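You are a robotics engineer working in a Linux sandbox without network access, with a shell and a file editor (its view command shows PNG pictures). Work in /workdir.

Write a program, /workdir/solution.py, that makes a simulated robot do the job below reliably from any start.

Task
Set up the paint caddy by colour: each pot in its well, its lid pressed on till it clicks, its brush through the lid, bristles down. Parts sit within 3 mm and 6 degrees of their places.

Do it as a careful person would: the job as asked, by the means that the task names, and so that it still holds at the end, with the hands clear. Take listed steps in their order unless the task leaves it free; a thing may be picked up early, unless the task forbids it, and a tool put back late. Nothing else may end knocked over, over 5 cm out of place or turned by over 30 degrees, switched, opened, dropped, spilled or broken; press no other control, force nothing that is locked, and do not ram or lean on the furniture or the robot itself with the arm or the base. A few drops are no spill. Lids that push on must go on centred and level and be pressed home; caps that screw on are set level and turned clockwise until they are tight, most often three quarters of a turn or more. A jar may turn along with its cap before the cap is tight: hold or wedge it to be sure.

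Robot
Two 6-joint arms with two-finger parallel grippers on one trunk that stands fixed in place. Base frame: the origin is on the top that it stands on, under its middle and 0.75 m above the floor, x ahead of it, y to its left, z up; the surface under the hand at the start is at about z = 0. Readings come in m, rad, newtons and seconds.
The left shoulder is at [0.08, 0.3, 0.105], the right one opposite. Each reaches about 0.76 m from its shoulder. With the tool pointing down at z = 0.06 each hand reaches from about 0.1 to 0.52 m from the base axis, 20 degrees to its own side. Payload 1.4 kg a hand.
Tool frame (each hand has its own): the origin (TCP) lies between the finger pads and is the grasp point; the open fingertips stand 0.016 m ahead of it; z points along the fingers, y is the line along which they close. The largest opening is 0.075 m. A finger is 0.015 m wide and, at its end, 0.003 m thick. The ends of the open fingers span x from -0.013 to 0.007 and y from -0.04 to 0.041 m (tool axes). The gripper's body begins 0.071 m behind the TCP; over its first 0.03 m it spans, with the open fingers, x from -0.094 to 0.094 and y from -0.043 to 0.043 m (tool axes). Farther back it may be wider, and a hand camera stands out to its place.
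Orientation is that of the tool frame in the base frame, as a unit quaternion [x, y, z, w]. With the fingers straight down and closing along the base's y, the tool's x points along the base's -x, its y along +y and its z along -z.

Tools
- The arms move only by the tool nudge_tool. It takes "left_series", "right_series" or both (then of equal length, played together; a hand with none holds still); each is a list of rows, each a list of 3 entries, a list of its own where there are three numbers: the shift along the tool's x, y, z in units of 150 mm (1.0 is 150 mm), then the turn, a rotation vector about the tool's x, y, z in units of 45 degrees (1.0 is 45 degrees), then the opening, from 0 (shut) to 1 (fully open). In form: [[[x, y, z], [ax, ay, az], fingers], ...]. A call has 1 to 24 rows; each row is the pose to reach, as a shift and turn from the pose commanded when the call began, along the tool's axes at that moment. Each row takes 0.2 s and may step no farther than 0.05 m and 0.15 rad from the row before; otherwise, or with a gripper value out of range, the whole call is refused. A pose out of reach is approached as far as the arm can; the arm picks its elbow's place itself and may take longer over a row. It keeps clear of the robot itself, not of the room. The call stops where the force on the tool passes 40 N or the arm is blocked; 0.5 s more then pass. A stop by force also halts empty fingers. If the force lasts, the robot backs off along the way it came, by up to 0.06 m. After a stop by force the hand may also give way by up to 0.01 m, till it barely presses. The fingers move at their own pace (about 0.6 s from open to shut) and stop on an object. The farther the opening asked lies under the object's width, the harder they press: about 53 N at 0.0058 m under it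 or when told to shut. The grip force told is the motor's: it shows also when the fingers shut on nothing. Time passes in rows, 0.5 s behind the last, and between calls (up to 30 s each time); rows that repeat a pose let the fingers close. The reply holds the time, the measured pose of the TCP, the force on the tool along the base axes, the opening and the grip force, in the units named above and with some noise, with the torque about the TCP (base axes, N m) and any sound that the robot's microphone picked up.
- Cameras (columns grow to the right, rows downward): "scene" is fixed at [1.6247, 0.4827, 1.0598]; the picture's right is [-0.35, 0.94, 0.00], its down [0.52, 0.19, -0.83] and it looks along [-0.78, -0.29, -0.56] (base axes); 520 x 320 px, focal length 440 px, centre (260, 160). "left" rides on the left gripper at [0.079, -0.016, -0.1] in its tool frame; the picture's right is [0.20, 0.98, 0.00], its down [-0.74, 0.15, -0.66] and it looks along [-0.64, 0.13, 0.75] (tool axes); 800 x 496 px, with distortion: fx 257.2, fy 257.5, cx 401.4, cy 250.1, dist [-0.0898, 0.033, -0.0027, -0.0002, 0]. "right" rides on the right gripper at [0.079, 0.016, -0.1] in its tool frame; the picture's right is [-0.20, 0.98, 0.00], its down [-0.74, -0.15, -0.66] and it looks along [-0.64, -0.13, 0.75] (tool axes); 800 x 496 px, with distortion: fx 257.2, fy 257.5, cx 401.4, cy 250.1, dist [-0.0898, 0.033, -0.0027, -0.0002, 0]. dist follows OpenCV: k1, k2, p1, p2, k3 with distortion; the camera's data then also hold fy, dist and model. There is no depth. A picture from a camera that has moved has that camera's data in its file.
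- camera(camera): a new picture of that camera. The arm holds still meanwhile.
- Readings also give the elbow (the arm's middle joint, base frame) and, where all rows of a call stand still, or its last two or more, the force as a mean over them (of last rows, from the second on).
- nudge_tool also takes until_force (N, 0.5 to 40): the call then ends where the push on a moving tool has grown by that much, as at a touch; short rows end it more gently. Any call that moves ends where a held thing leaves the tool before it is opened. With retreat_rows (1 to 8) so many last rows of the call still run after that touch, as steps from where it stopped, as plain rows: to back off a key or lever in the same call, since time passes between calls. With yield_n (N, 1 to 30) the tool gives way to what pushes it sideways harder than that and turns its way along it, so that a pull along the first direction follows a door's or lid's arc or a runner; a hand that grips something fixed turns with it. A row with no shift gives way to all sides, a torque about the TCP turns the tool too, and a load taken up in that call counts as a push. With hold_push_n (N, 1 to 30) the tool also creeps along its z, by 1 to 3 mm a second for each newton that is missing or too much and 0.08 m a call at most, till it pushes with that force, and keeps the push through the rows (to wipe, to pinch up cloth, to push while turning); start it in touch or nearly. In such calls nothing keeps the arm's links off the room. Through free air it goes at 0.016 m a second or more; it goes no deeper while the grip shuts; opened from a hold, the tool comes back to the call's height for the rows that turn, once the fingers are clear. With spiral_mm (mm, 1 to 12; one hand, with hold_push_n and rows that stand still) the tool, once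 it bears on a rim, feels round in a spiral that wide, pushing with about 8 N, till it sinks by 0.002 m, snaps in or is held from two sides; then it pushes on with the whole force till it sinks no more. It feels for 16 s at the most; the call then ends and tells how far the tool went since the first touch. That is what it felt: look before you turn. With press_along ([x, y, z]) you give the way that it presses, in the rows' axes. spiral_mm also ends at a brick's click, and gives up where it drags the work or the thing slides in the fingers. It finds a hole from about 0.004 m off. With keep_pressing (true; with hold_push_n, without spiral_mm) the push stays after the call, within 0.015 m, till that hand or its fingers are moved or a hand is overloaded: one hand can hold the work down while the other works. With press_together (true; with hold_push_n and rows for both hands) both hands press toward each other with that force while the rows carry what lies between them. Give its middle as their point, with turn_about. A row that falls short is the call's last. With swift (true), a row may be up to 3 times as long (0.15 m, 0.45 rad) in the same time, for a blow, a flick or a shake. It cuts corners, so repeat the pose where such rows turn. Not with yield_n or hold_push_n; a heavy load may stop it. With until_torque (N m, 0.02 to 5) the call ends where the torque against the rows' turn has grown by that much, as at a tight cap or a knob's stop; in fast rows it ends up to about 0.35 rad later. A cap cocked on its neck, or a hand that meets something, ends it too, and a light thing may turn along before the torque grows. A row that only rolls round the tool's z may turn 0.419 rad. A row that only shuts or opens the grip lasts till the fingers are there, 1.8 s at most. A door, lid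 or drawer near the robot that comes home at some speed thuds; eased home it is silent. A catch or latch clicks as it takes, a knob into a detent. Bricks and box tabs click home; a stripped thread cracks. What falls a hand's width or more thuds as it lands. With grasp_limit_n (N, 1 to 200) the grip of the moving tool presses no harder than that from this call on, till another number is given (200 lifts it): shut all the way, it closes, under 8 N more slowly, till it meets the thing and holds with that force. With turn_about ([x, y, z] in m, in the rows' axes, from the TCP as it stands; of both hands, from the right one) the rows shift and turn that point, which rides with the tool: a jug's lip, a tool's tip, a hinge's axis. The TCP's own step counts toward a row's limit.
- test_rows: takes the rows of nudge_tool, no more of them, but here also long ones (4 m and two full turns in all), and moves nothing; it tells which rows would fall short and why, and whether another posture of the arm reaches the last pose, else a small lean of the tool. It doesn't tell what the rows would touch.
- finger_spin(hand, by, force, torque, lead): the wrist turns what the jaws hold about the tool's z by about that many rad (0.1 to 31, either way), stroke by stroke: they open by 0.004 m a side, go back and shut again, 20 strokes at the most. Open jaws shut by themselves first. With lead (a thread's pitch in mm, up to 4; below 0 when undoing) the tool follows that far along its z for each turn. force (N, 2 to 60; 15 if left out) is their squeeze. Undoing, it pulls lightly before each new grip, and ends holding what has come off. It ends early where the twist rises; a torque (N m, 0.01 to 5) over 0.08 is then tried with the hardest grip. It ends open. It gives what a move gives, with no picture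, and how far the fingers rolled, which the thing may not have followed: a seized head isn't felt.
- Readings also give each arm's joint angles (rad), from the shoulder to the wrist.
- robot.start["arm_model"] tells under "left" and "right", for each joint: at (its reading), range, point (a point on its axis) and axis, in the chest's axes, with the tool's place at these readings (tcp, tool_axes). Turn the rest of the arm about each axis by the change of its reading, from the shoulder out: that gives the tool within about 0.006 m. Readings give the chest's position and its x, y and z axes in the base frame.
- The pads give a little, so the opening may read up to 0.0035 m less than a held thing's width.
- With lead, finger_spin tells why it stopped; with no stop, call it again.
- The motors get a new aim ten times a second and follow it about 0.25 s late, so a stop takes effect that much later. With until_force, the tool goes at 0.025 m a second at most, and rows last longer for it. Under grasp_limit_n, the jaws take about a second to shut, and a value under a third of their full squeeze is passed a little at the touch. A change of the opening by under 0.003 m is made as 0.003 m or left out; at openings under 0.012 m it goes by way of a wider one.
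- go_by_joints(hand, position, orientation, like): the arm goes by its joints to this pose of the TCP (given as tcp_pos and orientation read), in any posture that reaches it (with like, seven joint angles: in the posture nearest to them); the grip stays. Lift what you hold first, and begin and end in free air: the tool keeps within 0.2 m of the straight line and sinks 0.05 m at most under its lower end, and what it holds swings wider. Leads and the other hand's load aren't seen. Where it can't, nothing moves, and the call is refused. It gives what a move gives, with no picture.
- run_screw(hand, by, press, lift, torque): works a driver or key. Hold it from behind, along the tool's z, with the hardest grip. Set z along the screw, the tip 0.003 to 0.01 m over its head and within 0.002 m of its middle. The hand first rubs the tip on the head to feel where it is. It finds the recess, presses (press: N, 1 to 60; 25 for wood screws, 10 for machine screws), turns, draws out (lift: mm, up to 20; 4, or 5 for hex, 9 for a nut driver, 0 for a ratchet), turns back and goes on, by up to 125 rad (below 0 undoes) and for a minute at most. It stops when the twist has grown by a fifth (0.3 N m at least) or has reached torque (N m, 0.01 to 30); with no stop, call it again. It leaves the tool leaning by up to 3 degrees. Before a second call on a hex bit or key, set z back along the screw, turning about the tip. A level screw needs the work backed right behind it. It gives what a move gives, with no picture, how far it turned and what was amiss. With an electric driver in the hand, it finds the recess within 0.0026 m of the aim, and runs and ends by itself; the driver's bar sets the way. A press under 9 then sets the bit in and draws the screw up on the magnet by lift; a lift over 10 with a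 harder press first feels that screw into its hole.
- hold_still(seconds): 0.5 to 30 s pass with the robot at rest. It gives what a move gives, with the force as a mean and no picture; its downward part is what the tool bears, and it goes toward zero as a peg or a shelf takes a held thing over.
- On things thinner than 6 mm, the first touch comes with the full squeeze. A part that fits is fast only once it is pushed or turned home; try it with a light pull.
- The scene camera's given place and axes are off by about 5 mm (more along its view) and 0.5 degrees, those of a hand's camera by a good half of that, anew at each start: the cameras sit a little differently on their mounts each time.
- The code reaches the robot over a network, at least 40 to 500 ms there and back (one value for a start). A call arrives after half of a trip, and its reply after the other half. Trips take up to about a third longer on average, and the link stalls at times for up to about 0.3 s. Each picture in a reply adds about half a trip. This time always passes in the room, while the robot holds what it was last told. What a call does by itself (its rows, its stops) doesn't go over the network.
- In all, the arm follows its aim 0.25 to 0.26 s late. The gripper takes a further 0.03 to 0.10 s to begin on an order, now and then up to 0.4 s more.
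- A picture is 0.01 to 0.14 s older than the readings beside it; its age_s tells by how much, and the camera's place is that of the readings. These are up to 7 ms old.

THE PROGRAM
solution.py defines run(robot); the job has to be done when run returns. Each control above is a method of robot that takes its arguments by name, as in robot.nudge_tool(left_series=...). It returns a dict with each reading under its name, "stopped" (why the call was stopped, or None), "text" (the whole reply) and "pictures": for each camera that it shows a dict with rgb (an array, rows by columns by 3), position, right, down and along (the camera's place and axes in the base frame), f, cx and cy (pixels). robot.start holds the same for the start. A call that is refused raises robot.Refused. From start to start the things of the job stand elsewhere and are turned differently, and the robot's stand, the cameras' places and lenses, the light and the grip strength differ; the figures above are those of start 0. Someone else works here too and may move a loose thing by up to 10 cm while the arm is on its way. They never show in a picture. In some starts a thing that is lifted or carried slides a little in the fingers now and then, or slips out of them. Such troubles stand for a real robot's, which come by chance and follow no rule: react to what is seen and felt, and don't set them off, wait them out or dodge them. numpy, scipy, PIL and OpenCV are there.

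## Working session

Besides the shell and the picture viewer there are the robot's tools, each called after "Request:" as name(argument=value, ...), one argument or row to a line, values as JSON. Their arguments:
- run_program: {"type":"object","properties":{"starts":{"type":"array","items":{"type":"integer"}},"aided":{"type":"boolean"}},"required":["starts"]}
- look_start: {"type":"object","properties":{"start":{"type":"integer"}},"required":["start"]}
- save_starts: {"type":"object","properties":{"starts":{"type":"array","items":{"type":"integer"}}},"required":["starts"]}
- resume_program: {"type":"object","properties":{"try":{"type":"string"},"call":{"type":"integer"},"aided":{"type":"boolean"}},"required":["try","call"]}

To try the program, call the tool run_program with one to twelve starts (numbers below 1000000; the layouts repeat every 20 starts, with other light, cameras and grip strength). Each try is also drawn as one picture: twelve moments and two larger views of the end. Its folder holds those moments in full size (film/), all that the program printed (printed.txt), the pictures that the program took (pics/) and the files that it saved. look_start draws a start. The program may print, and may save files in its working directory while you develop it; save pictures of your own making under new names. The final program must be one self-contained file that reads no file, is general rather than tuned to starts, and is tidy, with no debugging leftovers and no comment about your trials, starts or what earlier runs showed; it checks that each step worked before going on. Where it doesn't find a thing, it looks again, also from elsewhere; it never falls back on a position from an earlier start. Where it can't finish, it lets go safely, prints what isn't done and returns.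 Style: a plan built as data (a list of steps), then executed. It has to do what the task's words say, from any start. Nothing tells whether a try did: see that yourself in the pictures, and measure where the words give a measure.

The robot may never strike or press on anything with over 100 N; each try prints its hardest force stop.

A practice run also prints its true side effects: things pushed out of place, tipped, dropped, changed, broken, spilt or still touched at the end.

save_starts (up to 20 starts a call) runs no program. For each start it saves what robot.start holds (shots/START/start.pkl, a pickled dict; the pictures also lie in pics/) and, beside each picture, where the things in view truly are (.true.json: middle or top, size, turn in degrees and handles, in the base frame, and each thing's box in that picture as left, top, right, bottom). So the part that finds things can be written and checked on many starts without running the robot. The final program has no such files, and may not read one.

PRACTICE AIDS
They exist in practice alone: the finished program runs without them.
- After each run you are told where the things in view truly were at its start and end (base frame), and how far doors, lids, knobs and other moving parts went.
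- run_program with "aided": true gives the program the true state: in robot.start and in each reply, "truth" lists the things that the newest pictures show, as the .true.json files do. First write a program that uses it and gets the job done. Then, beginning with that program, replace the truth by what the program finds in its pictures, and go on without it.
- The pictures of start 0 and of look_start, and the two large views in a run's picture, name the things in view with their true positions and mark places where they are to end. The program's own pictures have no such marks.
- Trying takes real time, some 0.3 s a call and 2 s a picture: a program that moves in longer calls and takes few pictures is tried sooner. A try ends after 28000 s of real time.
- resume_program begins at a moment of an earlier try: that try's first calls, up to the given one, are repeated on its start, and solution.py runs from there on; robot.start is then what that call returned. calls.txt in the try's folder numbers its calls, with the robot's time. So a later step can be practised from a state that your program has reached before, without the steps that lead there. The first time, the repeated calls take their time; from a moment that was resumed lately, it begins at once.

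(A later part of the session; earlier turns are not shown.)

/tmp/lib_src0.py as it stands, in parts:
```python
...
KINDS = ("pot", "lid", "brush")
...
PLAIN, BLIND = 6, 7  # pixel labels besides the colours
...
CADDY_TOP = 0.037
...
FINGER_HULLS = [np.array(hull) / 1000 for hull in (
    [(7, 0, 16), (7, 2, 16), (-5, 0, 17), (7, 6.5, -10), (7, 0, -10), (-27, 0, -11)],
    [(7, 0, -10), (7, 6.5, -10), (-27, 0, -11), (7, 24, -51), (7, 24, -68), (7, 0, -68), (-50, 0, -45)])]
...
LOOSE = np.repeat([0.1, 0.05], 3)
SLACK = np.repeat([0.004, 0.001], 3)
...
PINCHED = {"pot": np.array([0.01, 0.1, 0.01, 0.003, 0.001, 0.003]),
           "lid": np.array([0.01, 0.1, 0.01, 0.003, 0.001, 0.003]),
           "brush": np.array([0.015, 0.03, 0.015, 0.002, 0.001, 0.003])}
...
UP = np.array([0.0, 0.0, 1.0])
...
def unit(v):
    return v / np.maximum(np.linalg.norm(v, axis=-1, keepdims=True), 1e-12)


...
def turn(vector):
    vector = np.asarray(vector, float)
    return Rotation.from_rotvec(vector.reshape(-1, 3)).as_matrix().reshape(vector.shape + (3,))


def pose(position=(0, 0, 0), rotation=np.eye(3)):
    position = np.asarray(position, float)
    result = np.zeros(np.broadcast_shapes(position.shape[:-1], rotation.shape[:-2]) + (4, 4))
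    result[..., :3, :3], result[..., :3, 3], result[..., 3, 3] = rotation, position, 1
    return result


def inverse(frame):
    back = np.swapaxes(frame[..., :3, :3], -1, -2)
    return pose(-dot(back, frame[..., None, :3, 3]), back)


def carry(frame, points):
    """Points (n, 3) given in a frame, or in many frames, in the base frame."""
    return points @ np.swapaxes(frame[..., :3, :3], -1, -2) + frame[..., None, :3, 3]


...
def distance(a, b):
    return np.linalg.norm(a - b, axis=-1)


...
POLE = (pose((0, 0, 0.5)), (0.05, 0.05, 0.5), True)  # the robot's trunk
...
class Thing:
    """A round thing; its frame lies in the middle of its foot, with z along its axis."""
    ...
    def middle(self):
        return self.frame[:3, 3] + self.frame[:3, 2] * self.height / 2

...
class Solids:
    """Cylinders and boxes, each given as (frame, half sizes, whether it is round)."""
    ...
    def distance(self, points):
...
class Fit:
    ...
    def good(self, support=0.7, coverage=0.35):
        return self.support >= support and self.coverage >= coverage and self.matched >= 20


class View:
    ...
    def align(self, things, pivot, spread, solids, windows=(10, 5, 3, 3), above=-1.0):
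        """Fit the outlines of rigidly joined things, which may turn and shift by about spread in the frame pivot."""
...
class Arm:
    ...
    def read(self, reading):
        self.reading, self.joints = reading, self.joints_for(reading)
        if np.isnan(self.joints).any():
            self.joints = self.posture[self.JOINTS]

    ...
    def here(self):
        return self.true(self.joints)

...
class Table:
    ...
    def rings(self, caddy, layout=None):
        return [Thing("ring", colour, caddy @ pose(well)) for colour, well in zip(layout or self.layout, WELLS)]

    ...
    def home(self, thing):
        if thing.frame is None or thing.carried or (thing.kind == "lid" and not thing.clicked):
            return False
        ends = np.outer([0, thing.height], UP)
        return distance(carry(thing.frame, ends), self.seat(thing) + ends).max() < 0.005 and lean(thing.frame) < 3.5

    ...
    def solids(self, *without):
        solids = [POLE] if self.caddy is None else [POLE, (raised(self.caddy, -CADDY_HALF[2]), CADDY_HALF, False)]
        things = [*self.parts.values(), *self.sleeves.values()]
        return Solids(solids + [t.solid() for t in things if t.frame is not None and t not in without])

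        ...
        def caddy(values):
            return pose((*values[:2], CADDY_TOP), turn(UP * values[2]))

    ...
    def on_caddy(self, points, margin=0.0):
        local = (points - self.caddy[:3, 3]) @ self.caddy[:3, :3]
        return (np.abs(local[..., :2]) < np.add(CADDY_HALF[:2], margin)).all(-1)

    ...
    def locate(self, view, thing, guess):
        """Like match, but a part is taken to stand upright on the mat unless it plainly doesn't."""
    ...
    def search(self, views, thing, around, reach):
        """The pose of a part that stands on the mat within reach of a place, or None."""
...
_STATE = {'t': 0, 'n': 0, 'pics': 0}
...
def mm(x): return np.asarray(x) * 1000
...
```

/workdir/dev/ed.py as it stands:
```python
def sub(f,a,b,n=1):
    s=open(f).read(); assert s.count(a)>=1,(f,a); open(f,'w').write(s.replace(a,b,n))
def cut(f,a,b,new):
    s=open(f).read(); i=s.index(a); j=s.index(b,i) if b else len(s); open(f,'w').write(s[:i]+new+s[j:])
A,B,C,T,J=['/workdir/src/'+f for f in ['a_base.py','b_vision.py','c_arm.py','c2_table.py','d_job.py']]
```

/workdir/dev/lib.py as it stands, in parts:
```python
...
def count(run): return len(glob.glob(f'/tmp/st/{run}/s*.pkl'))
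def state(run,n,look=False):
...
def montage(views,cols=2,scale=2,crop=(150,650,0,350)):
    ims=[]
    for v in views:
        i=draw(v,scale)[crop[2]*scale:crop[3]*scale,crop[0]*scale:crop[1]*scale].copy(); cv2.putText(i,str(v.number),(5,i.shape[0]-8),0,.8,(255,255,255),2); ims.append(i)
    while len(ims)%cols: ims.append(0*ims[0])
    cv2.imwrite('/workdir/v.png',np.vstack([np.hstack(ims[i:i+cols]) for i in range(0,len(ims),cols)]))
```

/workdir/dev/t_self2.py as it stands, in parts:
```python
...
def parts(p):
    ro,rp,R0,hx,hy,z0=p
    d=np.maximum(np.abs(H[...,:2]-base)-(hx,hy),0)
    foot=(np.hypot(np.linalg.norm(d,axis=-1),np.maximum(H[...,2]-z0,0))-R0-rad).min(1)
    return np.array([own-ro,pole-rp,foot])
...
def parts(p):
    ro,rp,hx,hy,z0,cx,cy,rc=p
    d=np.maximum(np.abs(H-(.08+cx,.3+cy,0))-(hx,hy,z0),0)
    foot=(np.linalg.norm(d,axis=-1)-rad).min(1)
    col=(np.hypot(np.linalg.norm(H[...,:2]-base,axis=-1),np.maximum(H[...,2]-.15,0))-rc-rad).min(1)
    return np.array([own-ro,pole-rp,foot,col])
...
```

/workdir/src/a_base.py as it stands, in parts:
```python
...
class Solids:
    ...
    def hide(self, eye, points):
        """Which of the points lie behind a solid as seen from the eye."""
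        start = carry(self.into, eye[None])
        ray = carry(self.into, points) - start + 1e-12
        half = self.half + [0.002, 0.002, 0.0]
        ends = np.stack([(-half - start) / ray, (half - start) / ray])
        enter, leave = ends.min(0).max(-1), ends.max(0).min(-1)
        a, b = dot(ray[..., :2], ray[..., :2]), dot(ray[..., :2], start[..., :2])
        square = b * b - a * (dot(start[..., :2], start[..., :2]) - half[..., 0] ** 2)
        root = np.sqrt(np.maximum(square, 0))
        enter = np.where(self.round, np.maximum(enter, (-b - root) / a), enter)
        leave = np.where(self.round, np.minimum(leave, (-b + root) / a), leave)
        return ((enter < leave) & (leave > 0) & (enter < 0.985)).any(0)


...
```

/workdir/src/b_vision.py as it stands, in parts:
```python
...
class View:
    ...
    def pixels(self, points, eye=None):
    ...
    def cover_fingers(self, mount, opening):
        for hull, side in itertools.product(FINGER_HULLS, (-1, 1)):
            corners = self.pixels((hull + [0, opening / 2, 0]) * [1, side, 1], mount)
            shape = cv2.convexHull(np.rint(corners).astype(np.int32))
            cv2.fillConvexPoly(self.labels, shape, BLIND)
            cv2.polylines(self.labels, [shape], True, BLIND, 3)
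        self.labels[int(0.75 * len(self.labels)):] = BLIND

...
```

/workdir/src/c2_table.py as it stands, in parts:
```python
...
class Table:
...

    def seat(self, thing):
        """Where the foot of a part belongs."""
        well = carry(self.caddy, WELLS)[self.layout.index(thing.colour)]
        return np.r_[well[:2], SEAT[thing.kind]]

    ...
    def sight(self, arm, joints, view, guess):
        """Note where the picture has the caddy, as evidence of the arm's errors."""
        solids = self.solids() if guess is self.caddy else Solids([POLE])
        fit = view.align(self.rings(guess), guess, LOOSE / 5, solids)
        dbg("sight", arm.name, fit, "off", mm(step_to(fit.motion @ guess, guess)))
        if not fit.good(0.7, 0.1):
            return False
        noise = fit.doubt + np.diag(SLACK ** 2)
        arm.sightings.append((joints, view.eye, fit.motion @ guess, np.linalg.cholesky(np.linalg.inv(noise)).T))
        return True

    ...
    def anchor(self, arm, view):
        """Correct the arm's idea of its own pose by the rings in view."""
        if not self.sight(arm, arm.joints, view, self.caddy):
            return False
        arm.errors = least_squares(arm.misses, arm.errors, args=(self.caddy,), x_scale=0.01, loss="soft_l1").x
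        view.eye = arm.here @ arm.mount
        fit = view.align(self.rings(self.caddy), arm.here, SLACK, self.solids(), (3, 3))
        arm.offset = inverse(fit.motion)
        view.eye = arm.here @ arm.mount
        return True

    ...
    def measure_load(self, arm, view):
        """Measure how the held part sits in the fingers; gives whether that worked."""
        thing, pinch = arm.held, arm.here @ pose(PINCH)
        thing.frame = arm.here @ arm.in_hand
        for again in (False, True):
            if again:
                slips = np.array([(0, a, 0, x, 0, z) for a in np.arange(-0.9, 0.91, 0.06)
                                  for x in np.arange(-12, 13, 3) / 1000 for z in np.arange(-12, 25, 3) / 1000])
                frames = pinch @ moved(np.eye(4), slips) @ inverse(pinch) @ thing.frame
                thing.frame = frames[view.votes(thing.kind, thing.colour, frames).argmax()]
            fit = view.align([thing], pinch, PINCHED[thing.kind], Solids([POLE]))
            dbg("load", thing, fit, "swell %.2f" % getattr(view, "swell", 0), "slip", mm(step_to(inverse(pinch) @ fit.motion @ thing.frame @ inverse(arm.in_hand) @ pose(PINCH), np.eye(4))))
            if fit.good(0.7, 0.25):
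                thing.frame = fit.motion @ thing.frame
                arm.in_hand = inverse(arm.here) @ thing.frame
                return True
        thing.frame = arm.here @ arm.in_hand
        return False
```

View /workdir/v.png

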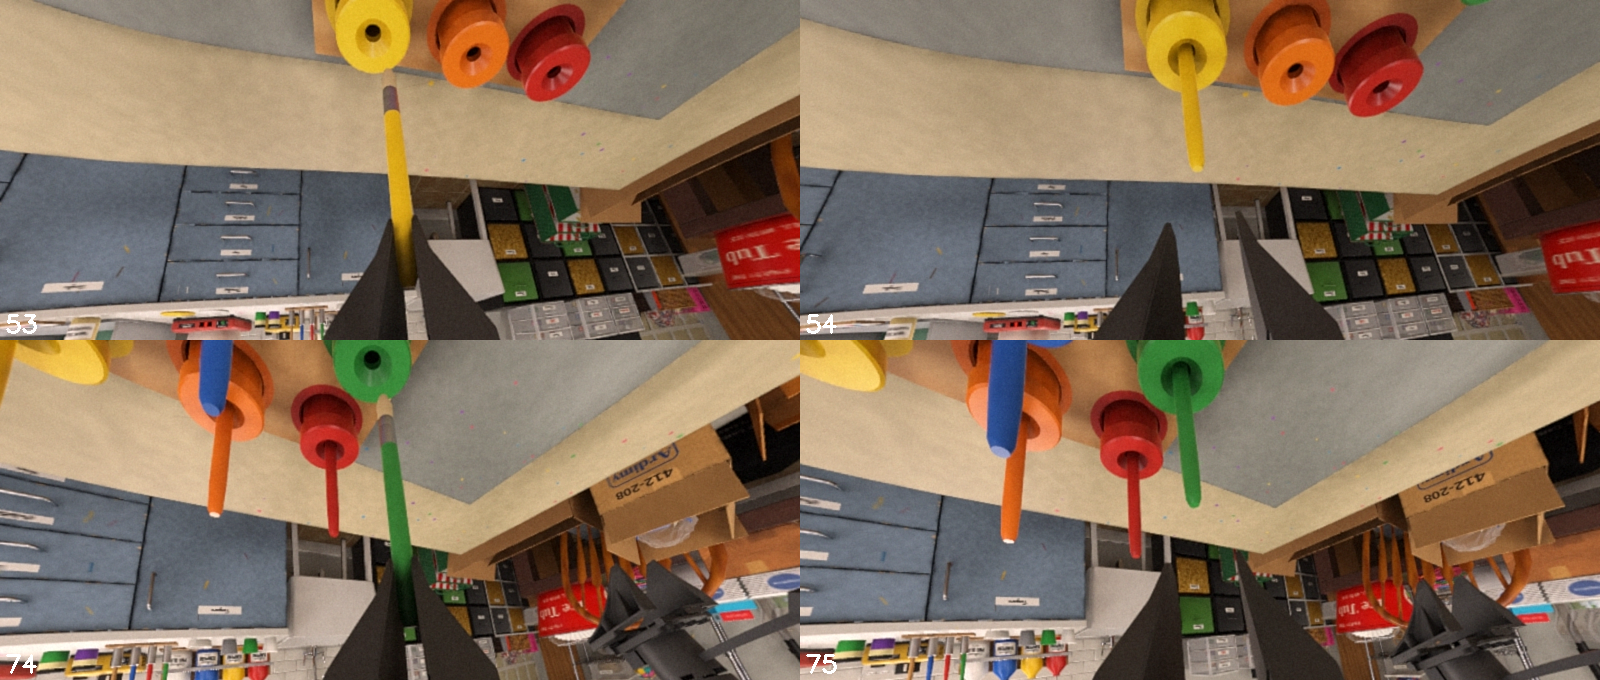

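```bash
cd /workdir && cp -r src /tmp/src_013 && python3 - <<'E'
exec(open('dev/ed.py').read())
sub(A,"return ((enter < leave) & (leave > 0) & (enter < 0.985)).any(0)","return ((enter < leave) & (leave > 0) & (leave < 0.99)).any(0)")
sub(T,"""    def seat(self, thing):""","""    def landmarks(self):
        return self.rings(self.caddy) + [t for t in self.parts.values() if t.kind == "lid" and self.home(t)]

    def seat(self, thing):""")
sub(T,"""        solids = self.solids() if guess is self.caddy else Solids([POLE])
        fit = view.align(self.rings(guess), guess, LOOSE / 5, solids)
""","""        marks = self.landmarks() if guess is self.caddy else self.rings(guess)
        fit = view.align(marks, guess, LOOSE / 5, self.solids() if guess is self.caddy else Solids([POLE]))
""")
sub(T,"if not fit.good(0.7, 0.1):","if not fit.good(0.7, 0.05):")
sub(T,"fit = view.align(self.rings(self.caddy), arm.here, SLACK","fit = view.align(self.landmarks(), arm.here, SLACK")
E
cat > dev/t_err.py <<'E'
exec(open('/workdir/dev/lib.py').read())
RUNS='13_28 13_30 13_32 13_34 13_36 13_37 13_39 12_5 12_9 12_13 12_18 10_1 10_6 10_11 9_0 9_3'.split()
def to_true(T):
    yc=round((T.caddy[1,3]-.025)/.05)*.05+.025; xc=.39 if T.caddy[0,3]>.32 else .26
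    R=np.eye(3) if T.caddy[0,0]>0 else turn(UP*np.pi)
    return pose((xc,yc,CADDY_TOP),R)@inverse(T.caddy)
def err(T,t,frame,arm):
    M=to_true(T); mid=carry(M,Thing(t.kind,frame=frame).middle[None])[0]
    c=[x for x in _STATE['truth'] or [] if t.kind in x['name']]
    if not c: return None
    e=min((x['centre']-mid for x in c),key=np.linalg.norm)
    al=unit(-arm.here[:3,0]*(1,1,0))
    return mm([e@al,e@np.cross(UP,al)*(1 if arm.name=='right' else -1),e[2]]) if np.linalg.norm(e)<.012 else None
def bench(runs,kinds=KINDS,show=False,held=False):
  R={}
  for run in runs:
   for n in range(11,count(run)+1):
    job,arm,eye,last,tr=pickle.load(open(f'/tmp/st/{run}/s{n:03d}.pkl','rb')); T=job.table
    if not job.surveyed or (held and not arm.held) or not T.on_caddy(arm.here[:3,3]): continue
    near=[t for t in T.parts.values() if t.kind in kinds and t.frame is not None and not t.carried and distance(t.middle[:2],arm.here[:2,3])<.04 and not any(o.kind!=t.kind and o.frame is not None and o.middle[2]>t.middle[2] and distance(o.middle[:2],t.middle[:2])<.01 for o in T.parts.values())]
    if not (arm.held.kind in kinds if arm.held else near): continue
    job,arm,v=state(run,n,True); T=job.table
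    def add(k,e,s):
        if e is not None:
            R.setdefault(k,[]).append(np.r_[e,100*s])
            if show: print(run,n,k,e,'%.2f'%s)
    if arm.held: add('held '+arm.held.kind,err(T,arm.held,arm.here@arm.in_hand,arm),0)
    else:
        for t in near:
            t=T.parts[t.kind,t.colour]; f,fit=T.locate(v,t,t.frame)
            if fit.good(.6): add(('seated ' if T.on_caddy(t.middle) else 'loose ')+t.kind,err(T,t,f,arm),fit.support)
  for k,a in sorted(R.items()): a=np.array(a); print('  ',k,len(a),'true-mine',a.mean(0),'sd',a.std(0),'max %.1f'%np.hypot(a[:,0],a[:,1]).max())
if __name__=='__main__' and len(sys.argv)>1:
    for a in sys.argv[1:]:
        if '=' in a: exec(a)
    bench([a for a in sys.argv[1:] if a[0].isdigit()] or RUNS,[k for k in KINDS if k in sys.argv] or KINDS,show='show' in sys.argv,held='held' in sys.argv)
E
export OMP_NUM_THREADS=1; (SRC=/tmp/src_013 python3 dev/t_err.py brush > /tmp/a.txt &  python3 dev/t_err.py brush > /tmp/b.txt; wait); cat /tmp/a.txt /tmp/b.txt
```

```text
   held brush 120 true-mine [0.1 1.3 1.3 0. ] sd [1.4 1.  1.5 0. ] max 6.0
   seated brush 142 true-mine [ 0.7  0.3  0.1 99.4] sd [1.  0.7 0.1 1.8] max 3.4
   held brush 120 true-mine [0.1 0.8 1.1 0. ] sd [1.5 0.7 1.6 0. ] max 5.8
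   seated brush 142 true-mine [ 0.6  0.1  0.1 99.3] sd [1.  0.6 0.1 1.9] max 3.0
```

```bash
cd /workdir && python3 - <<'E'
exec(open('dev/ed.py').read())
sub(T,"fit = view.align([thing], pinch, PINCHED[thing.kind], Solids([POLE]))","fit = view.align([thing], pose(pinch[:3, 3], thing.frame[:3, :3]), PINCHED[thing.kind], Solids([POLE]))")
E
cat > dev/t_ov.py <<'E'
exec(open('/workdir/dev/lib.py').read())
vs=[]
for a in sys.argv[1:]:
    if ':' in a:
        r,n=a.split(':'); vs.append(state(r,int(n),True)[2])
montage(vs,cols=3,scale=3,crop=(320,490,0,320))
E
export OMP_NUM_THREADS=1; python3 dev/t_ov.py 13_34:53 13_34:74 13_30:63
(python3 dev/t_err.py brush held "PINCHED['brush']=np.array([.015,.03,.015,.002,.001,.0008])" > /tmp/a.txt &  python3 dev/t_err.py brush held "PINCHED['brush']=np.array([.015,.008,.015,.002,.001,.0008])" > /tmp/b.txt; wait); cat /tmp/a.txt /tmp/b.txt
(python3 dev/t_err.py brush held "PINCHED['brush']=np.array([.015,.008,.015,.003,.001,.003])" > /tmp/a.txt &  python3 dev/t_err.py brush held "PINCHED['brush']=np.array([.015,.03,.015,.003,.001,.003])" SWELL=.1 > /tmp/b.txt; wait); cat /tmp/a.txt /tmp/b.txt
```

```text
   held brush 121 true-mine [0.1 0.8 1.  0. ] sd [1.4 0.8 1.6 0. ] max 6.1
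   held brush 121 true-mine [0.3 0.8 1.  0. ] sd [1.4 0.7 1.5 0. ] max 6.1
   held brush 120 true-mine [0.4 0.8 1.  0. ] sd [1.5 0.7 1.5 0. ] max 6.9
   held brush 121 true-mine [0.2 0.8 1.1 0. ] sd [1.5 0.7 1.8 0. ] max 6.2
```

View /workdir/v.png

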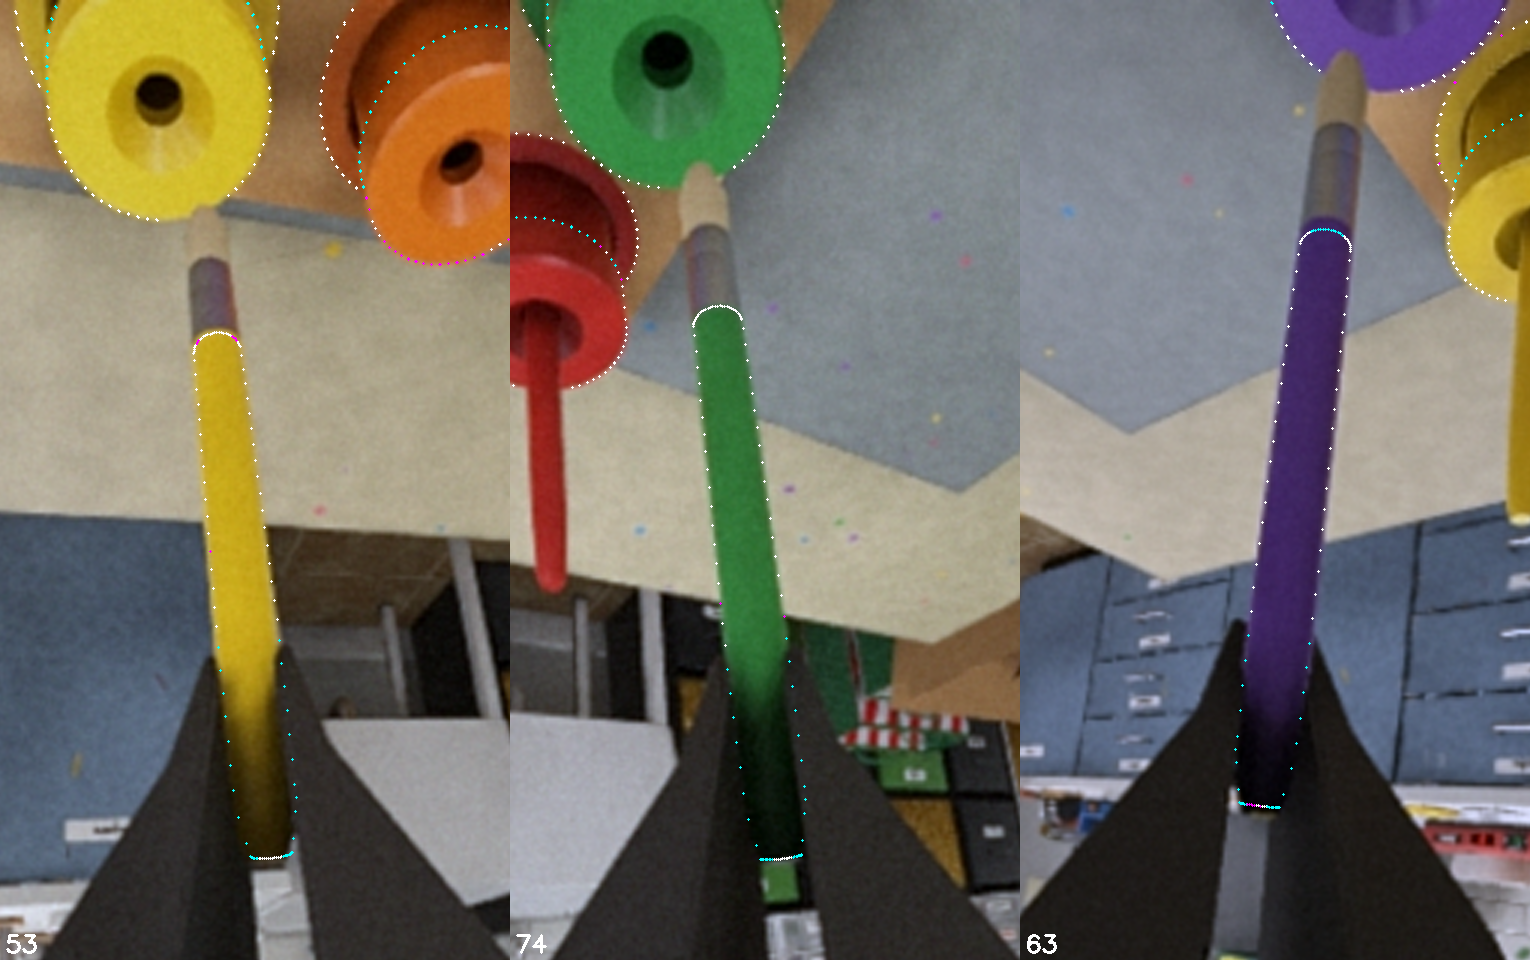

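```bash
cd /workdir && export OMP_NUM_THREADS=1; python3 dev/t_err.py brush held show | awk '{r=$1; $3="";$4=""; $NF=""; if(r!=p){printf "\n%s:",r;p=r}; $1=""; printf "%s",$0}' | tr -s ' '
```

```text
13_28: 52 [ 0.4 -0.1 1.3] 55 [0.2 0.3 1.2] 58 [ 0.4 -0. 0.8] 61 [-0.5 0.3 2.5] 64 [0.7 0.5 1.1] 67 [-0.7 1.1 3.1] 
13_30: 53 [0.2 1.4 1. ] 56 [-0.3 1.4 0.5] 59 [-0.9 0.1 2.6] 63 [-4.9 1.1 1.8] 72 [-5. 2. 8.5] 75 [1.3 1.3 0.1] 
13_32: 53 [-0.9 0.7 2.1] 56 [-0.2 1.7 1.5] 59 [-0.2 0.1 2.5] 62 [0.4 0.7 1.2] 65 [ 0.5 0.4 -0.1] 68 [1.2 1.4 0.8] 71 [ 2.2 0.7 -1. ] 
13_34: 53 [-1.7 1.1 2.1] 56 [-1. 1.2 1.2] 59 [0.5 0.7 0.7] 62 [-0.2 3.9 0.4] 65 [0.9 1.1 0.7] 68 [-0.4 1.4 2.2] 71 [0.2 1.8 0.3] 74 [ 0.7 1. -0.1] 
13_36: 51 [-1.1 0.9 1.5] 54 [-1.2 1.2 1.7] 57 [0.7 2.7 0.7] 60 [-0.5 0.5 1.6] 63 [1.1 1. 0.5] 66 [-4.3 1. 7.6] 
13_37: 53 [-0.3 1. 1.9] 56 [-0.8 0.7 1.9] 59 [ 0.1 -0.6 1.6] 62 [-0.8 0.5 2.1] 65 [0.1 1.1 1.3] 68 [-1.3 1. 4.8] 71 [ 1.9 0.7 -0.1] 
13_39: 54 [-0.5 0.4 1.9] 57 [-1.2 0. 1.7] 60 [-0.5 0.7 1.1] 63 [-2.3 -0.2 3.3] 66 [-0.2 0.4 1.8] 69 [1. 0.4 0.2] 72 [ 0.7 0.4 -0. ] 
12_5: 54 [-0.6 0.8 0.6] 57 [-0.6 -0.2 0.5] 60 [0.1 0.7 0.6] 63 [-0.2 0.2 1.2] 66 [ 0.8 0.3 -0.1] 69 [0.2 0.8 0.2] 72 [-0.4 0.7 2.1] 75 [-0.3 0.7 1. ] 78 [ 1.4 0.2 -0.1] 79 [ 1.1 0.6 -0.7] 
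12_9: 51 [-0.6 -0.2 2.4] 54 [-1. 0.9 0.9] 57 [3. 2.9 0.1] 60 [-0.3 0.4 1.9] 63 [1.3 1.1 0.8] 66 [ 4.1 0.1 -3.4] 67 [ 3.6 -0.3 -3.4] 70 [ 5.4 -0.3 -5.8] 71 [ 2.9 -0.5 -2.4] 
12_13: 59 [-0.5 0.2 1.2] 62 [-0.5 0.3 0.7] 65 [-0.2 1.6 0.7] 68 [-0.8 0.3 1.8] 71 [-0.3 0.9 0.4] 74 [-0. 0.3 -0.1] 77 [-0.6 0.6 1.1] 
12_18: 56 [ 1.4 1.3 -0.9] 59 [0.3 0.9 2.4] 62 [0.6 0.4 1.4] 65 [1.9 1.1 1.6] 68 [1.9 0.8 0.3] 71 [1.1 0.3 0.2] 74 [ 0.5 -0.2 1. ] 
10_1: 49 [-0.8 1.2 2.8] 52 [-0.6 1.3 1.3] 58 [0.7 1.6 0.2] 61 [0.6 3. 0.6] 64 [0.8 0.7 0.8] 67 [0.6 0.7 1.8] 70 [0.9 1.1 0.5] 73 [1.3 0.8 0.8] 76 [1. 0.9 0.5] 79 [ 0.9 1. -0. ] 
10_6: 53 [-0.7 0.8 1.7] 56 [0. 0.3 1.5] 59 [0.7 0.7 0.1] 62 [0.4 0.1 0.4] 65 [0.1 0.2 1.9] 68 [0.7 0.5 0.8] 71 [-0.6 1.5 2.3] 
10_11: 58 [-1.4 1.4 2.2] 61 [-0.8 1.8 1.4] 64 [0.6 1.4 1.4] 67 [0.5 0.1 0.8] 70 [ 0.2 -0.5 1.4] 73 [-0.5 1.2 2.1] 76 [0.1 2. 0.3] 79 [1. 0.9 0.1] 82 [0.3 1.7 0.1] 
9_0: 54 [-0.3 0.9 2.2] 57 [-0.1 0.9 1.3] 60 [-0.7 -0.1 1.2] 63 [0. 0.9 1.4] 66 [0.3 1.6 1.4] 69 [-1. 1.5 2.5] 
9_3: 59 [-2.8 0.1 2.7] 64 [-0.4 -0. 1.2] 67 [-1.6 0.5 1.7] 70 [-0.5 2.9 1.1] 73 [-1.8 0.6 2.3] 76 [-0.7 0.6 1.6] 79 [-1. 1.3 0.6] 82 [0.6 1.1 0.2] 
held: brush [0. 0.8 1.1 0. ] sd [1.4 0.7 1.6 0. ] max 
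```

```bash
cd /workdir && for a in 30:72 30:63 36:66 36:67 37:68; do grep -h " p${a#*:} " runs/013_start${a%:*}/printed.txt | grep "load\|sight\|hover" | cut -c1-170; done; for a in 9:66 9:70; do grep -h " p${a#*:} " runs/012_start${a%:*}/printed.txt | grep "load\|sight\|hover"| cut -c1-170; done; python3 dev/t_ov.py 13_30:72 13_36:66 12_9:70
```

```text
[534 p72 843s] load blue brush <69 s0.92 c0.65> swell 0.24 slip [ 11.2 -39.6  -6.8   0.4  -1.2   3.7]
[534 p72 843s] sight right <119 s0.98 c0.32> off [ 1.9  4.7 -7.5  1.8 -2.4  1.4]
[534 p72 843s] hover blue brush [ 4.4 11.4 88.6] ax[-1.7 -1.3] TRUE mid [343.  33. 193.] tilt 1 mine-true [-4.1 -5.4 -7.4]
[487 p63 768s] load purple brush <57 s0.86 c0.57> swell 0.31 slip [ 13.7  42.5 -12.3   5.4   0.7   0.5]
[487 p63 768s] sight left <34 s0.92 c0.10> off [-3.2  4.8  0.8  1.2  2.1  0.5]
[487 p63 768s] hover purple brush [-8.8  4.  95.5] ax[ 2.2 -0.6] TRUE mid [334. -58. 193.] tilt 1 mine-true [-8.9 -7.1 -1.5]
[522 p66 828s] load green brush <71 s0.88 c0.70> swell 0.29 slip [  1.8 -34.7  -1.2   1.   -0.5   6.4]
[522 p66 828s] sight right <61 s0.98 c0.16> off [ 2.2  0.4 -1.3  0.6 -0.1  0.6]
[522 p66 828s] hover green brush [-1.9  0.3 89.7] ax[-0.5 -1. ] TRUE mid [340.  11. 193.] tilt 1 mine-true [-9.1  0.7 -6.8]
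[531 p67 838s] load green brush <75 s0.93 c0.70> swell 0.45 slip [  1.5 -30.4  -0.7   1.1  -0.3   4.5]
[531 p67 838s] sight right <65 s1.00 c0.17> off [ 2.9  1.7 -1.4  0.6 -0.2  0.8]
[531 p67 838s] hover green brush [ 3.6  3.5 89.2] ax[-0.7 -0.6] TRUE mid [342.  13. 197.] tilt 3 mine-true [ -5.9   2.3 -11.2]
[522 p68 702s] load green brush <77 s0.97 c0.68> swell 0.13 slip [  3.  -27.4  -1.9   0.9  -0.3   5.3]
[522 p68 702s] sight right <72 s0.99 c0.19> off [ 0.7 -2.  -1.7  0.5  0.2  0. ]
[522 p68 702s] hover green brush [-1.5 -2.2 91.7] ax[-0.1 -0.6] TRUE mid [342.  11. 193.] tilt 1 mine-true [ 0.4 12.5 -5.2]
[519 p66 736s] load green brush <73 s1.00 c0.63> swell -0.05 slip [-6.1 25.9  4.4  0.5  0.1 -3.8]
[519 p66 736s] sight right <67 s1.00 c0.17> off [ 2.4  1.5  0.   0.   0.8 -0.1]
[519 p66 736s] hover green brush [ -7.2 -11.   98.8] ax[1.6 1.3] TRUE mid [344.   8. 192.] tilt 1 mine-true [0.1 0.  2.9]
[563 p70 780s] load green brush <72 s0.99 c0.63> swell -0.08 slip [-7.5 40.5  5.5  0.8  0.2 -5.9]
[563 p70 780s] sight right <55 s1.00 c0.14> off [ 1.8  1.3 -1.3  0.5  0.  -0.1]
[563 p70 780s] hover green brush [ -8.8  -6.7 101.3] ax[2.  0.9] TRUE mid [344.  13. 193.] tilt 0 mine-true [-0.6 -1.7  4.3]
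```

View /workdir/v.png

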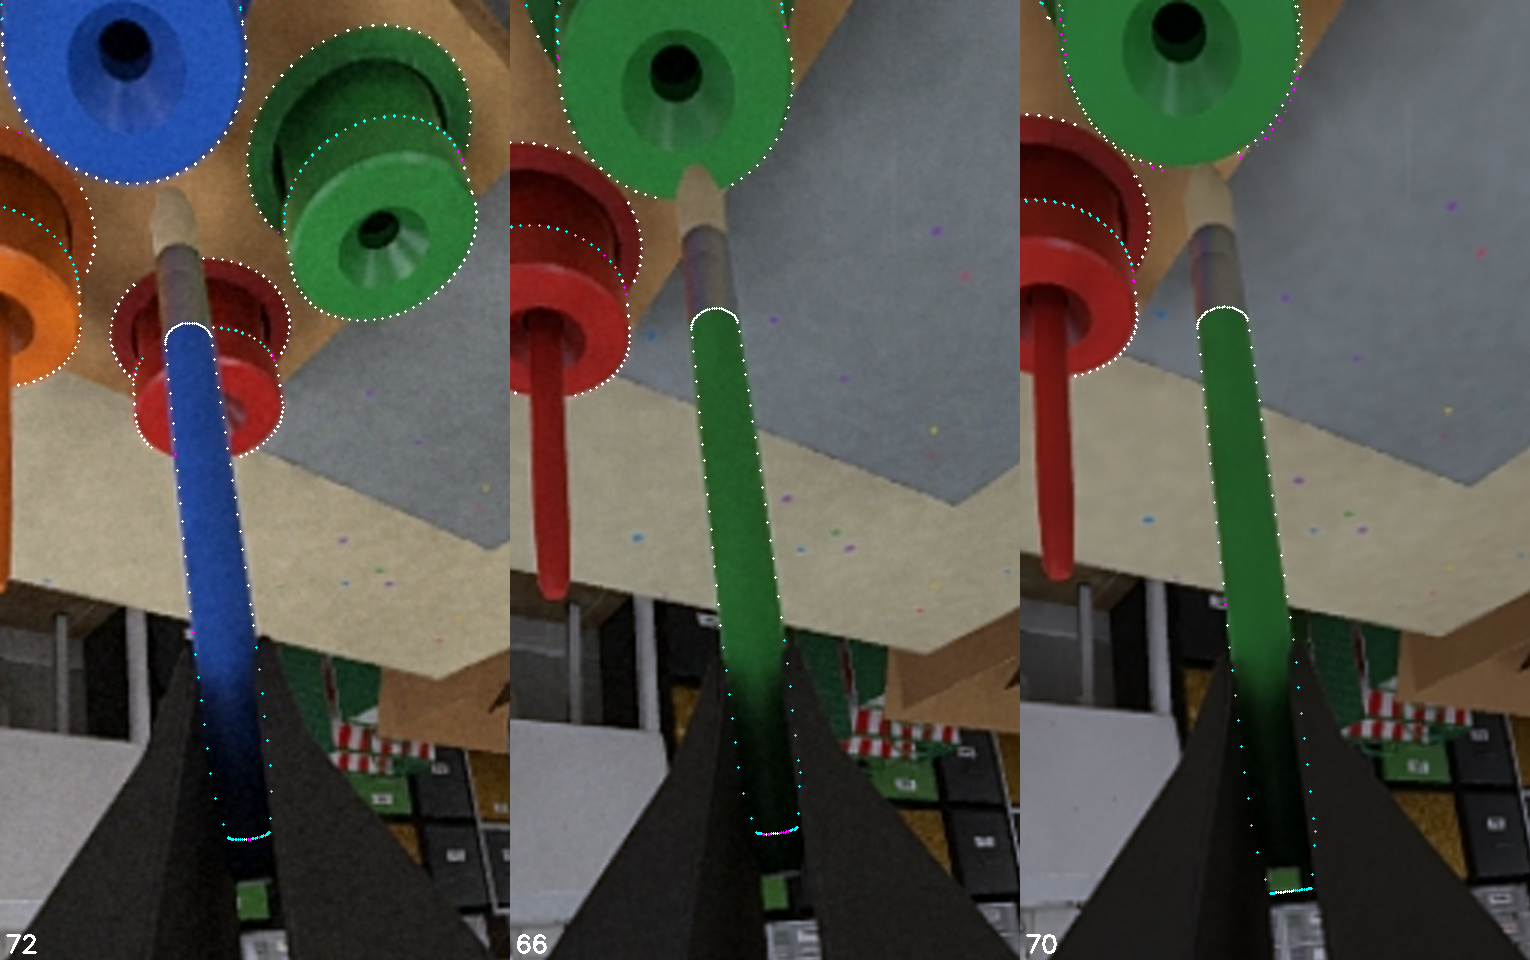

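```bash
cd /workdir && python3 - <<'E'
import re,glob,numpy as np
for d in sorted(glob.glob('runs/0[01][0239]_*')):
    if 'start35' in d or '010_start18' in d or d<'runs/009': continue
    out=[]
    for l in open(d+'/printed.txt'):
        m=re.search(r'p(\d+) .*load (\w+) (\w+) <(\d+) s([\d.]+).*slip \[(.*)\]',l)
        if m:
            v=np.array(m.group(6).split(),float)
            if abs(v[1])>25 or np.abs(v[3:]).max()>3 or float(m.group(5))<.75: out.append(f"p{m.group(1)} {m.group(3)} s{m.group(5)} {v[1]:.0f}mrad {v[3]:.1f} {v[5]:.1f}")
    print(d,'; '.join(out))
E
python3 - <<'E'
exec(open('/workdir/dev/ed.py').read())
cut(B,"        for hull, side in itertools.product(FINGER_HULLS, (-1, 1)):","        self.labels[int(0.75",
'''        for hull in FINGER_HULLS:
            pair = [(hull + [0, opening / 2, 0]) * [1, side, 1] for side in (-1, 1)]
            for corners in pair if opening > 0.02 else [np.vstack(pair)]:  # a narrow gap lies in deep shade
                shape = cv2.convexHull(np.rint(self.pixels(corners, mount)).astype(np.int32))
                cv2.fillConvexPoly(self.labels, shape, BLIND)
                cv2.polylines(self.labels, [shape], True, BLIND, 3)
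''')
E
sed -n '/def cover_fingers/,/def edges/p' src/b_vision.py; export OMP_NUM_THREADS=1
(python3 dev/t_err.py brush held > /tmp/a.txt &  python3 dev/t_err.py brush held "PINCHED['brush']=np.array([.015,.01,.015,.0015,.001,.001])" > /tmp/b.txt; wait); cat /tmp/a.txt /tmp/b.txt
```

```text
runs/009_start0 p27 pot s0.95 -1mrad -0.7 3.3; p33 pot s1.00 36mrad -1.0 -0.8
runs/009_start3 p27 pot s0.98 28mrad -1.1 -2.4; p30 pot s0.97 40mrad -0.9 -0.9; p37 lid s0.55 10mrad -0.5 -1.8; p37 lid s0.41 -505mrad 3.0 16.6; p38 lid s0.54 12mrad -0.6 -1.8; p38 lid s0.42 -532mrad 2.7 17.7; p39 lid s0.55 14mrad -0.6 -1.9; p39 lid s0.43 -541mrad 4.2 16.1; p64 brush s0.72 25mrad 0.7 0.3
runs/010_start1 p12 pot s0.94 -26mrad 0.0 -2.2; p27 pot s1.00 42mrad -1.7 -2.2; p30 lid s0.63 10mrad -0.2 0.2; p30 lid s0.66 219mrad -0.7 4.9; p70 brush s1.00 27mrad -0.3 -3.6
runs/010_start11 p30 pot s1.00 48mrad -0.5 -0.2; p36 lid s0.71 -9mrad -1.0 -1.0; p51 lid s1.00 48mrad -0.1 0.4; p76 brush s0.99 22mrad -0.0 -3.8
runs/010_start6 p27 pot s0.99 28mrad -1.3 0.0; p33 lid s0.59 8mrad -0.2 -1.5; p33 lid s0.47 -895mrad -1.8 24.3; p34 lid s0.59 8mrad -0.2 -1.5; p34 lid s0.67 177mrad -2.0 6.9; p35 lid s0.59 10mrad -0.2 -1.5; p35 lid s0.43 -851mrad -0.1 22.7
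runs/012_start13 p24 pot s0.98 10mrad -1.9 -3.9; p33 pot s1.00 34mrad -0.2 -0.2; p36 pot s0.98 38mrad -0.1 -0.2; p39 lid s0.59 9mrad -0.1 0.1; p39 lid s0.36 -445mrad 5.8 15.4; p40 lid s0.60 5mrad -0.1 0.2; p40 lid s0.66 187mrad -1.7 7.5; p41 lid s0.60 -4mrad -0.1 0.2; p41 lid s0.65 186mrad -1.8 7.5
runs/012_start18 p25 pot s0.79 -91mrad 1.5 -3.4; p33 pot s0.98 46mrad -2.1 1.9; p42 lid s0.74 -10mrad 0.3 -0.1; p51 lid s0.57 -39mrad -0.1 1.3; p51 lid s0.68 191mrad -1.1 7.1; p52 lid s0.57 -28mrad 0.1 0.9; p52 lid s0.65 188mrad -1.1 7.2; p53 lid s0.57 -33mrad -0.0 1.2; p53 lid s0.38 -965mrad -1.1 27.3; p65 brush s0.97 -6mrad 0.1 3.1
runs/012_start5 p14 pot s0.97 -29mrad 0.3 -2.8; p17 pot s0.94 -4mrad 0.4 -3.3; p20 pot s0.71 -36mrad 0.9 -1.6; p32 lid s0.59 184mrad -1.0 5.4; p32 lid s0.57 172mrad -2.0 7.4; p33 lid s0.60 181mrad -1.1 5.5; p33 lid s0.54 161mrad -2.5 8.3; p34 lid s0.60 182mrad -1.1 5.5; p34 lid s0.58 161mrad -2.5 8.3; p46 lid s0.60 3mrad 0.5 -0.6; p46 lid s0.68 138mrad -1.0 5.8; p47 lid s0.60 2mrad 0.5 -0.5; p47 lid s0.69 136mrad -1.1 6.1; p48 lid s0.62 1mrad 0.5 -0.6; p48 lid s0.74 139mrad -0.9 5.7; p66 brush s0.92 29mrad 0.8 -0.9
runs/012_start9 p20 pot s0.97 12mrad 0.3 3.6; p29 pot s1.00 27mrad -2.0 -0.9; p32 lid s0.75 -83mrad 0.3 -1.3; p66 brush s1.00 26mrad 0.5 -3.8; p70 brush s0.99 40mrad 0.8 -5.9; p71 brush s0.91 -21mrad 0.1 4.6
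runs/013_start28 p15 pot s0.94 -27mrad -1.5 -0.6; p27 pot s1.00 28mrad -0.5 -0.5; p30 pot s0.97 44mrad -1.3 -0.9; p33 lid s0.63 -9mrad -0.2 -0.6; p33 lid s0.68 152mrad -1.5 5.8; p64 brush s1.00 8mrad -0.3 -3.1
runs/013_start30 p21 pot s1.00 -27mrad 0.0 0.7; p27 pot s0.95 -68mrad 0.3 1.1; p28 pot s1.00 59mrad -1.2 -0.1; p31 pot s0.98 38mrad -2.1 -0.5; p56 brush s0.93 18mrad 1.1 -3.6; p63 brush s0.86 42mrad 5.4 0.5; p72 brush s0.92 -40mrad 0.4 3.7
runs/013_start32 p31 pot s0.96 42mrad -0.8 -0.8; p65 brush s0.95 24mrad 0.8 -3.3
runs/013_start34 p30 pot s0.98 28mrad -2.0 -0.9; p56 brush s0.88 19mrad 0.9 -3.1; p62 brush s1.00 32mrad 2.7 -1.4
runs/013_start36 p14 pot s0.93 -26mrad -0.7 0.4; p17 pot s1.00 41mrad -3.1 6.7; p32 lid s0.74 -2mrad 0.0 -0.5; p66 brush s0.88 -35mrad 1.0 6.4; p67 brush s0.93 -30mrad 1.1 4.5
runs/013_start37 p15 pot s0.79 54mrad -3.5 2.1; p30 pot s0.95 50mrad -1.2 -1.1; p36 lid s1.00 30mrad 0.2 0.6; p42 lid s0.67 8mrad 0.6 1.2; p42 lid s0.66 27mrad 1.1 0.1; p43 lid s0.68 10mrad 0.6 1.2; p43 lid s0.65 28mrad 1.1 0.1; p44 lid s0.66 9mrad 0.6 1.2; p44 lid s0.39 -517mrad 7.2 16.9; p68 brush s0.97 -27mrad 0.9 5.3
runs/013_start39 p27 pot s1.00 26mrad -1.3 -1.1
    def cover_fingers(self, mount, opening):
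        for hull in FINGER_HULLS:
            pair = [(hull + [0, opening / 2, 0]) * [1, side, 1] for side in (-1, 1)]
            for corners in pair if opening > 0.02 else [np.vstack(pair)]:  # a narrow gap lies in deep shade
                shape = cv2.convexHull(np.rint(self.pixels(corners, mount)).astype(np.int32))
                cv2.fillConvexPoly(self.labels, shape, BLIND)
                cv2.polylines(self.labels, [shape], True, BLIND, 3)
        self.labels[int(0.75 * len(self.labels)):] = BLIND

    def edges(self, pixels, normals, colours, window):
   held brush 121 true-mine [-0.1  0.8  1.3  0. ] sd [1.5 0.8 1.5 0. ] max 6.0
   held brush 121 true-mine [-0.2  0.8  1.5  0. ] sd [1.5 0.8 1.6 0. ] max 6.1
```

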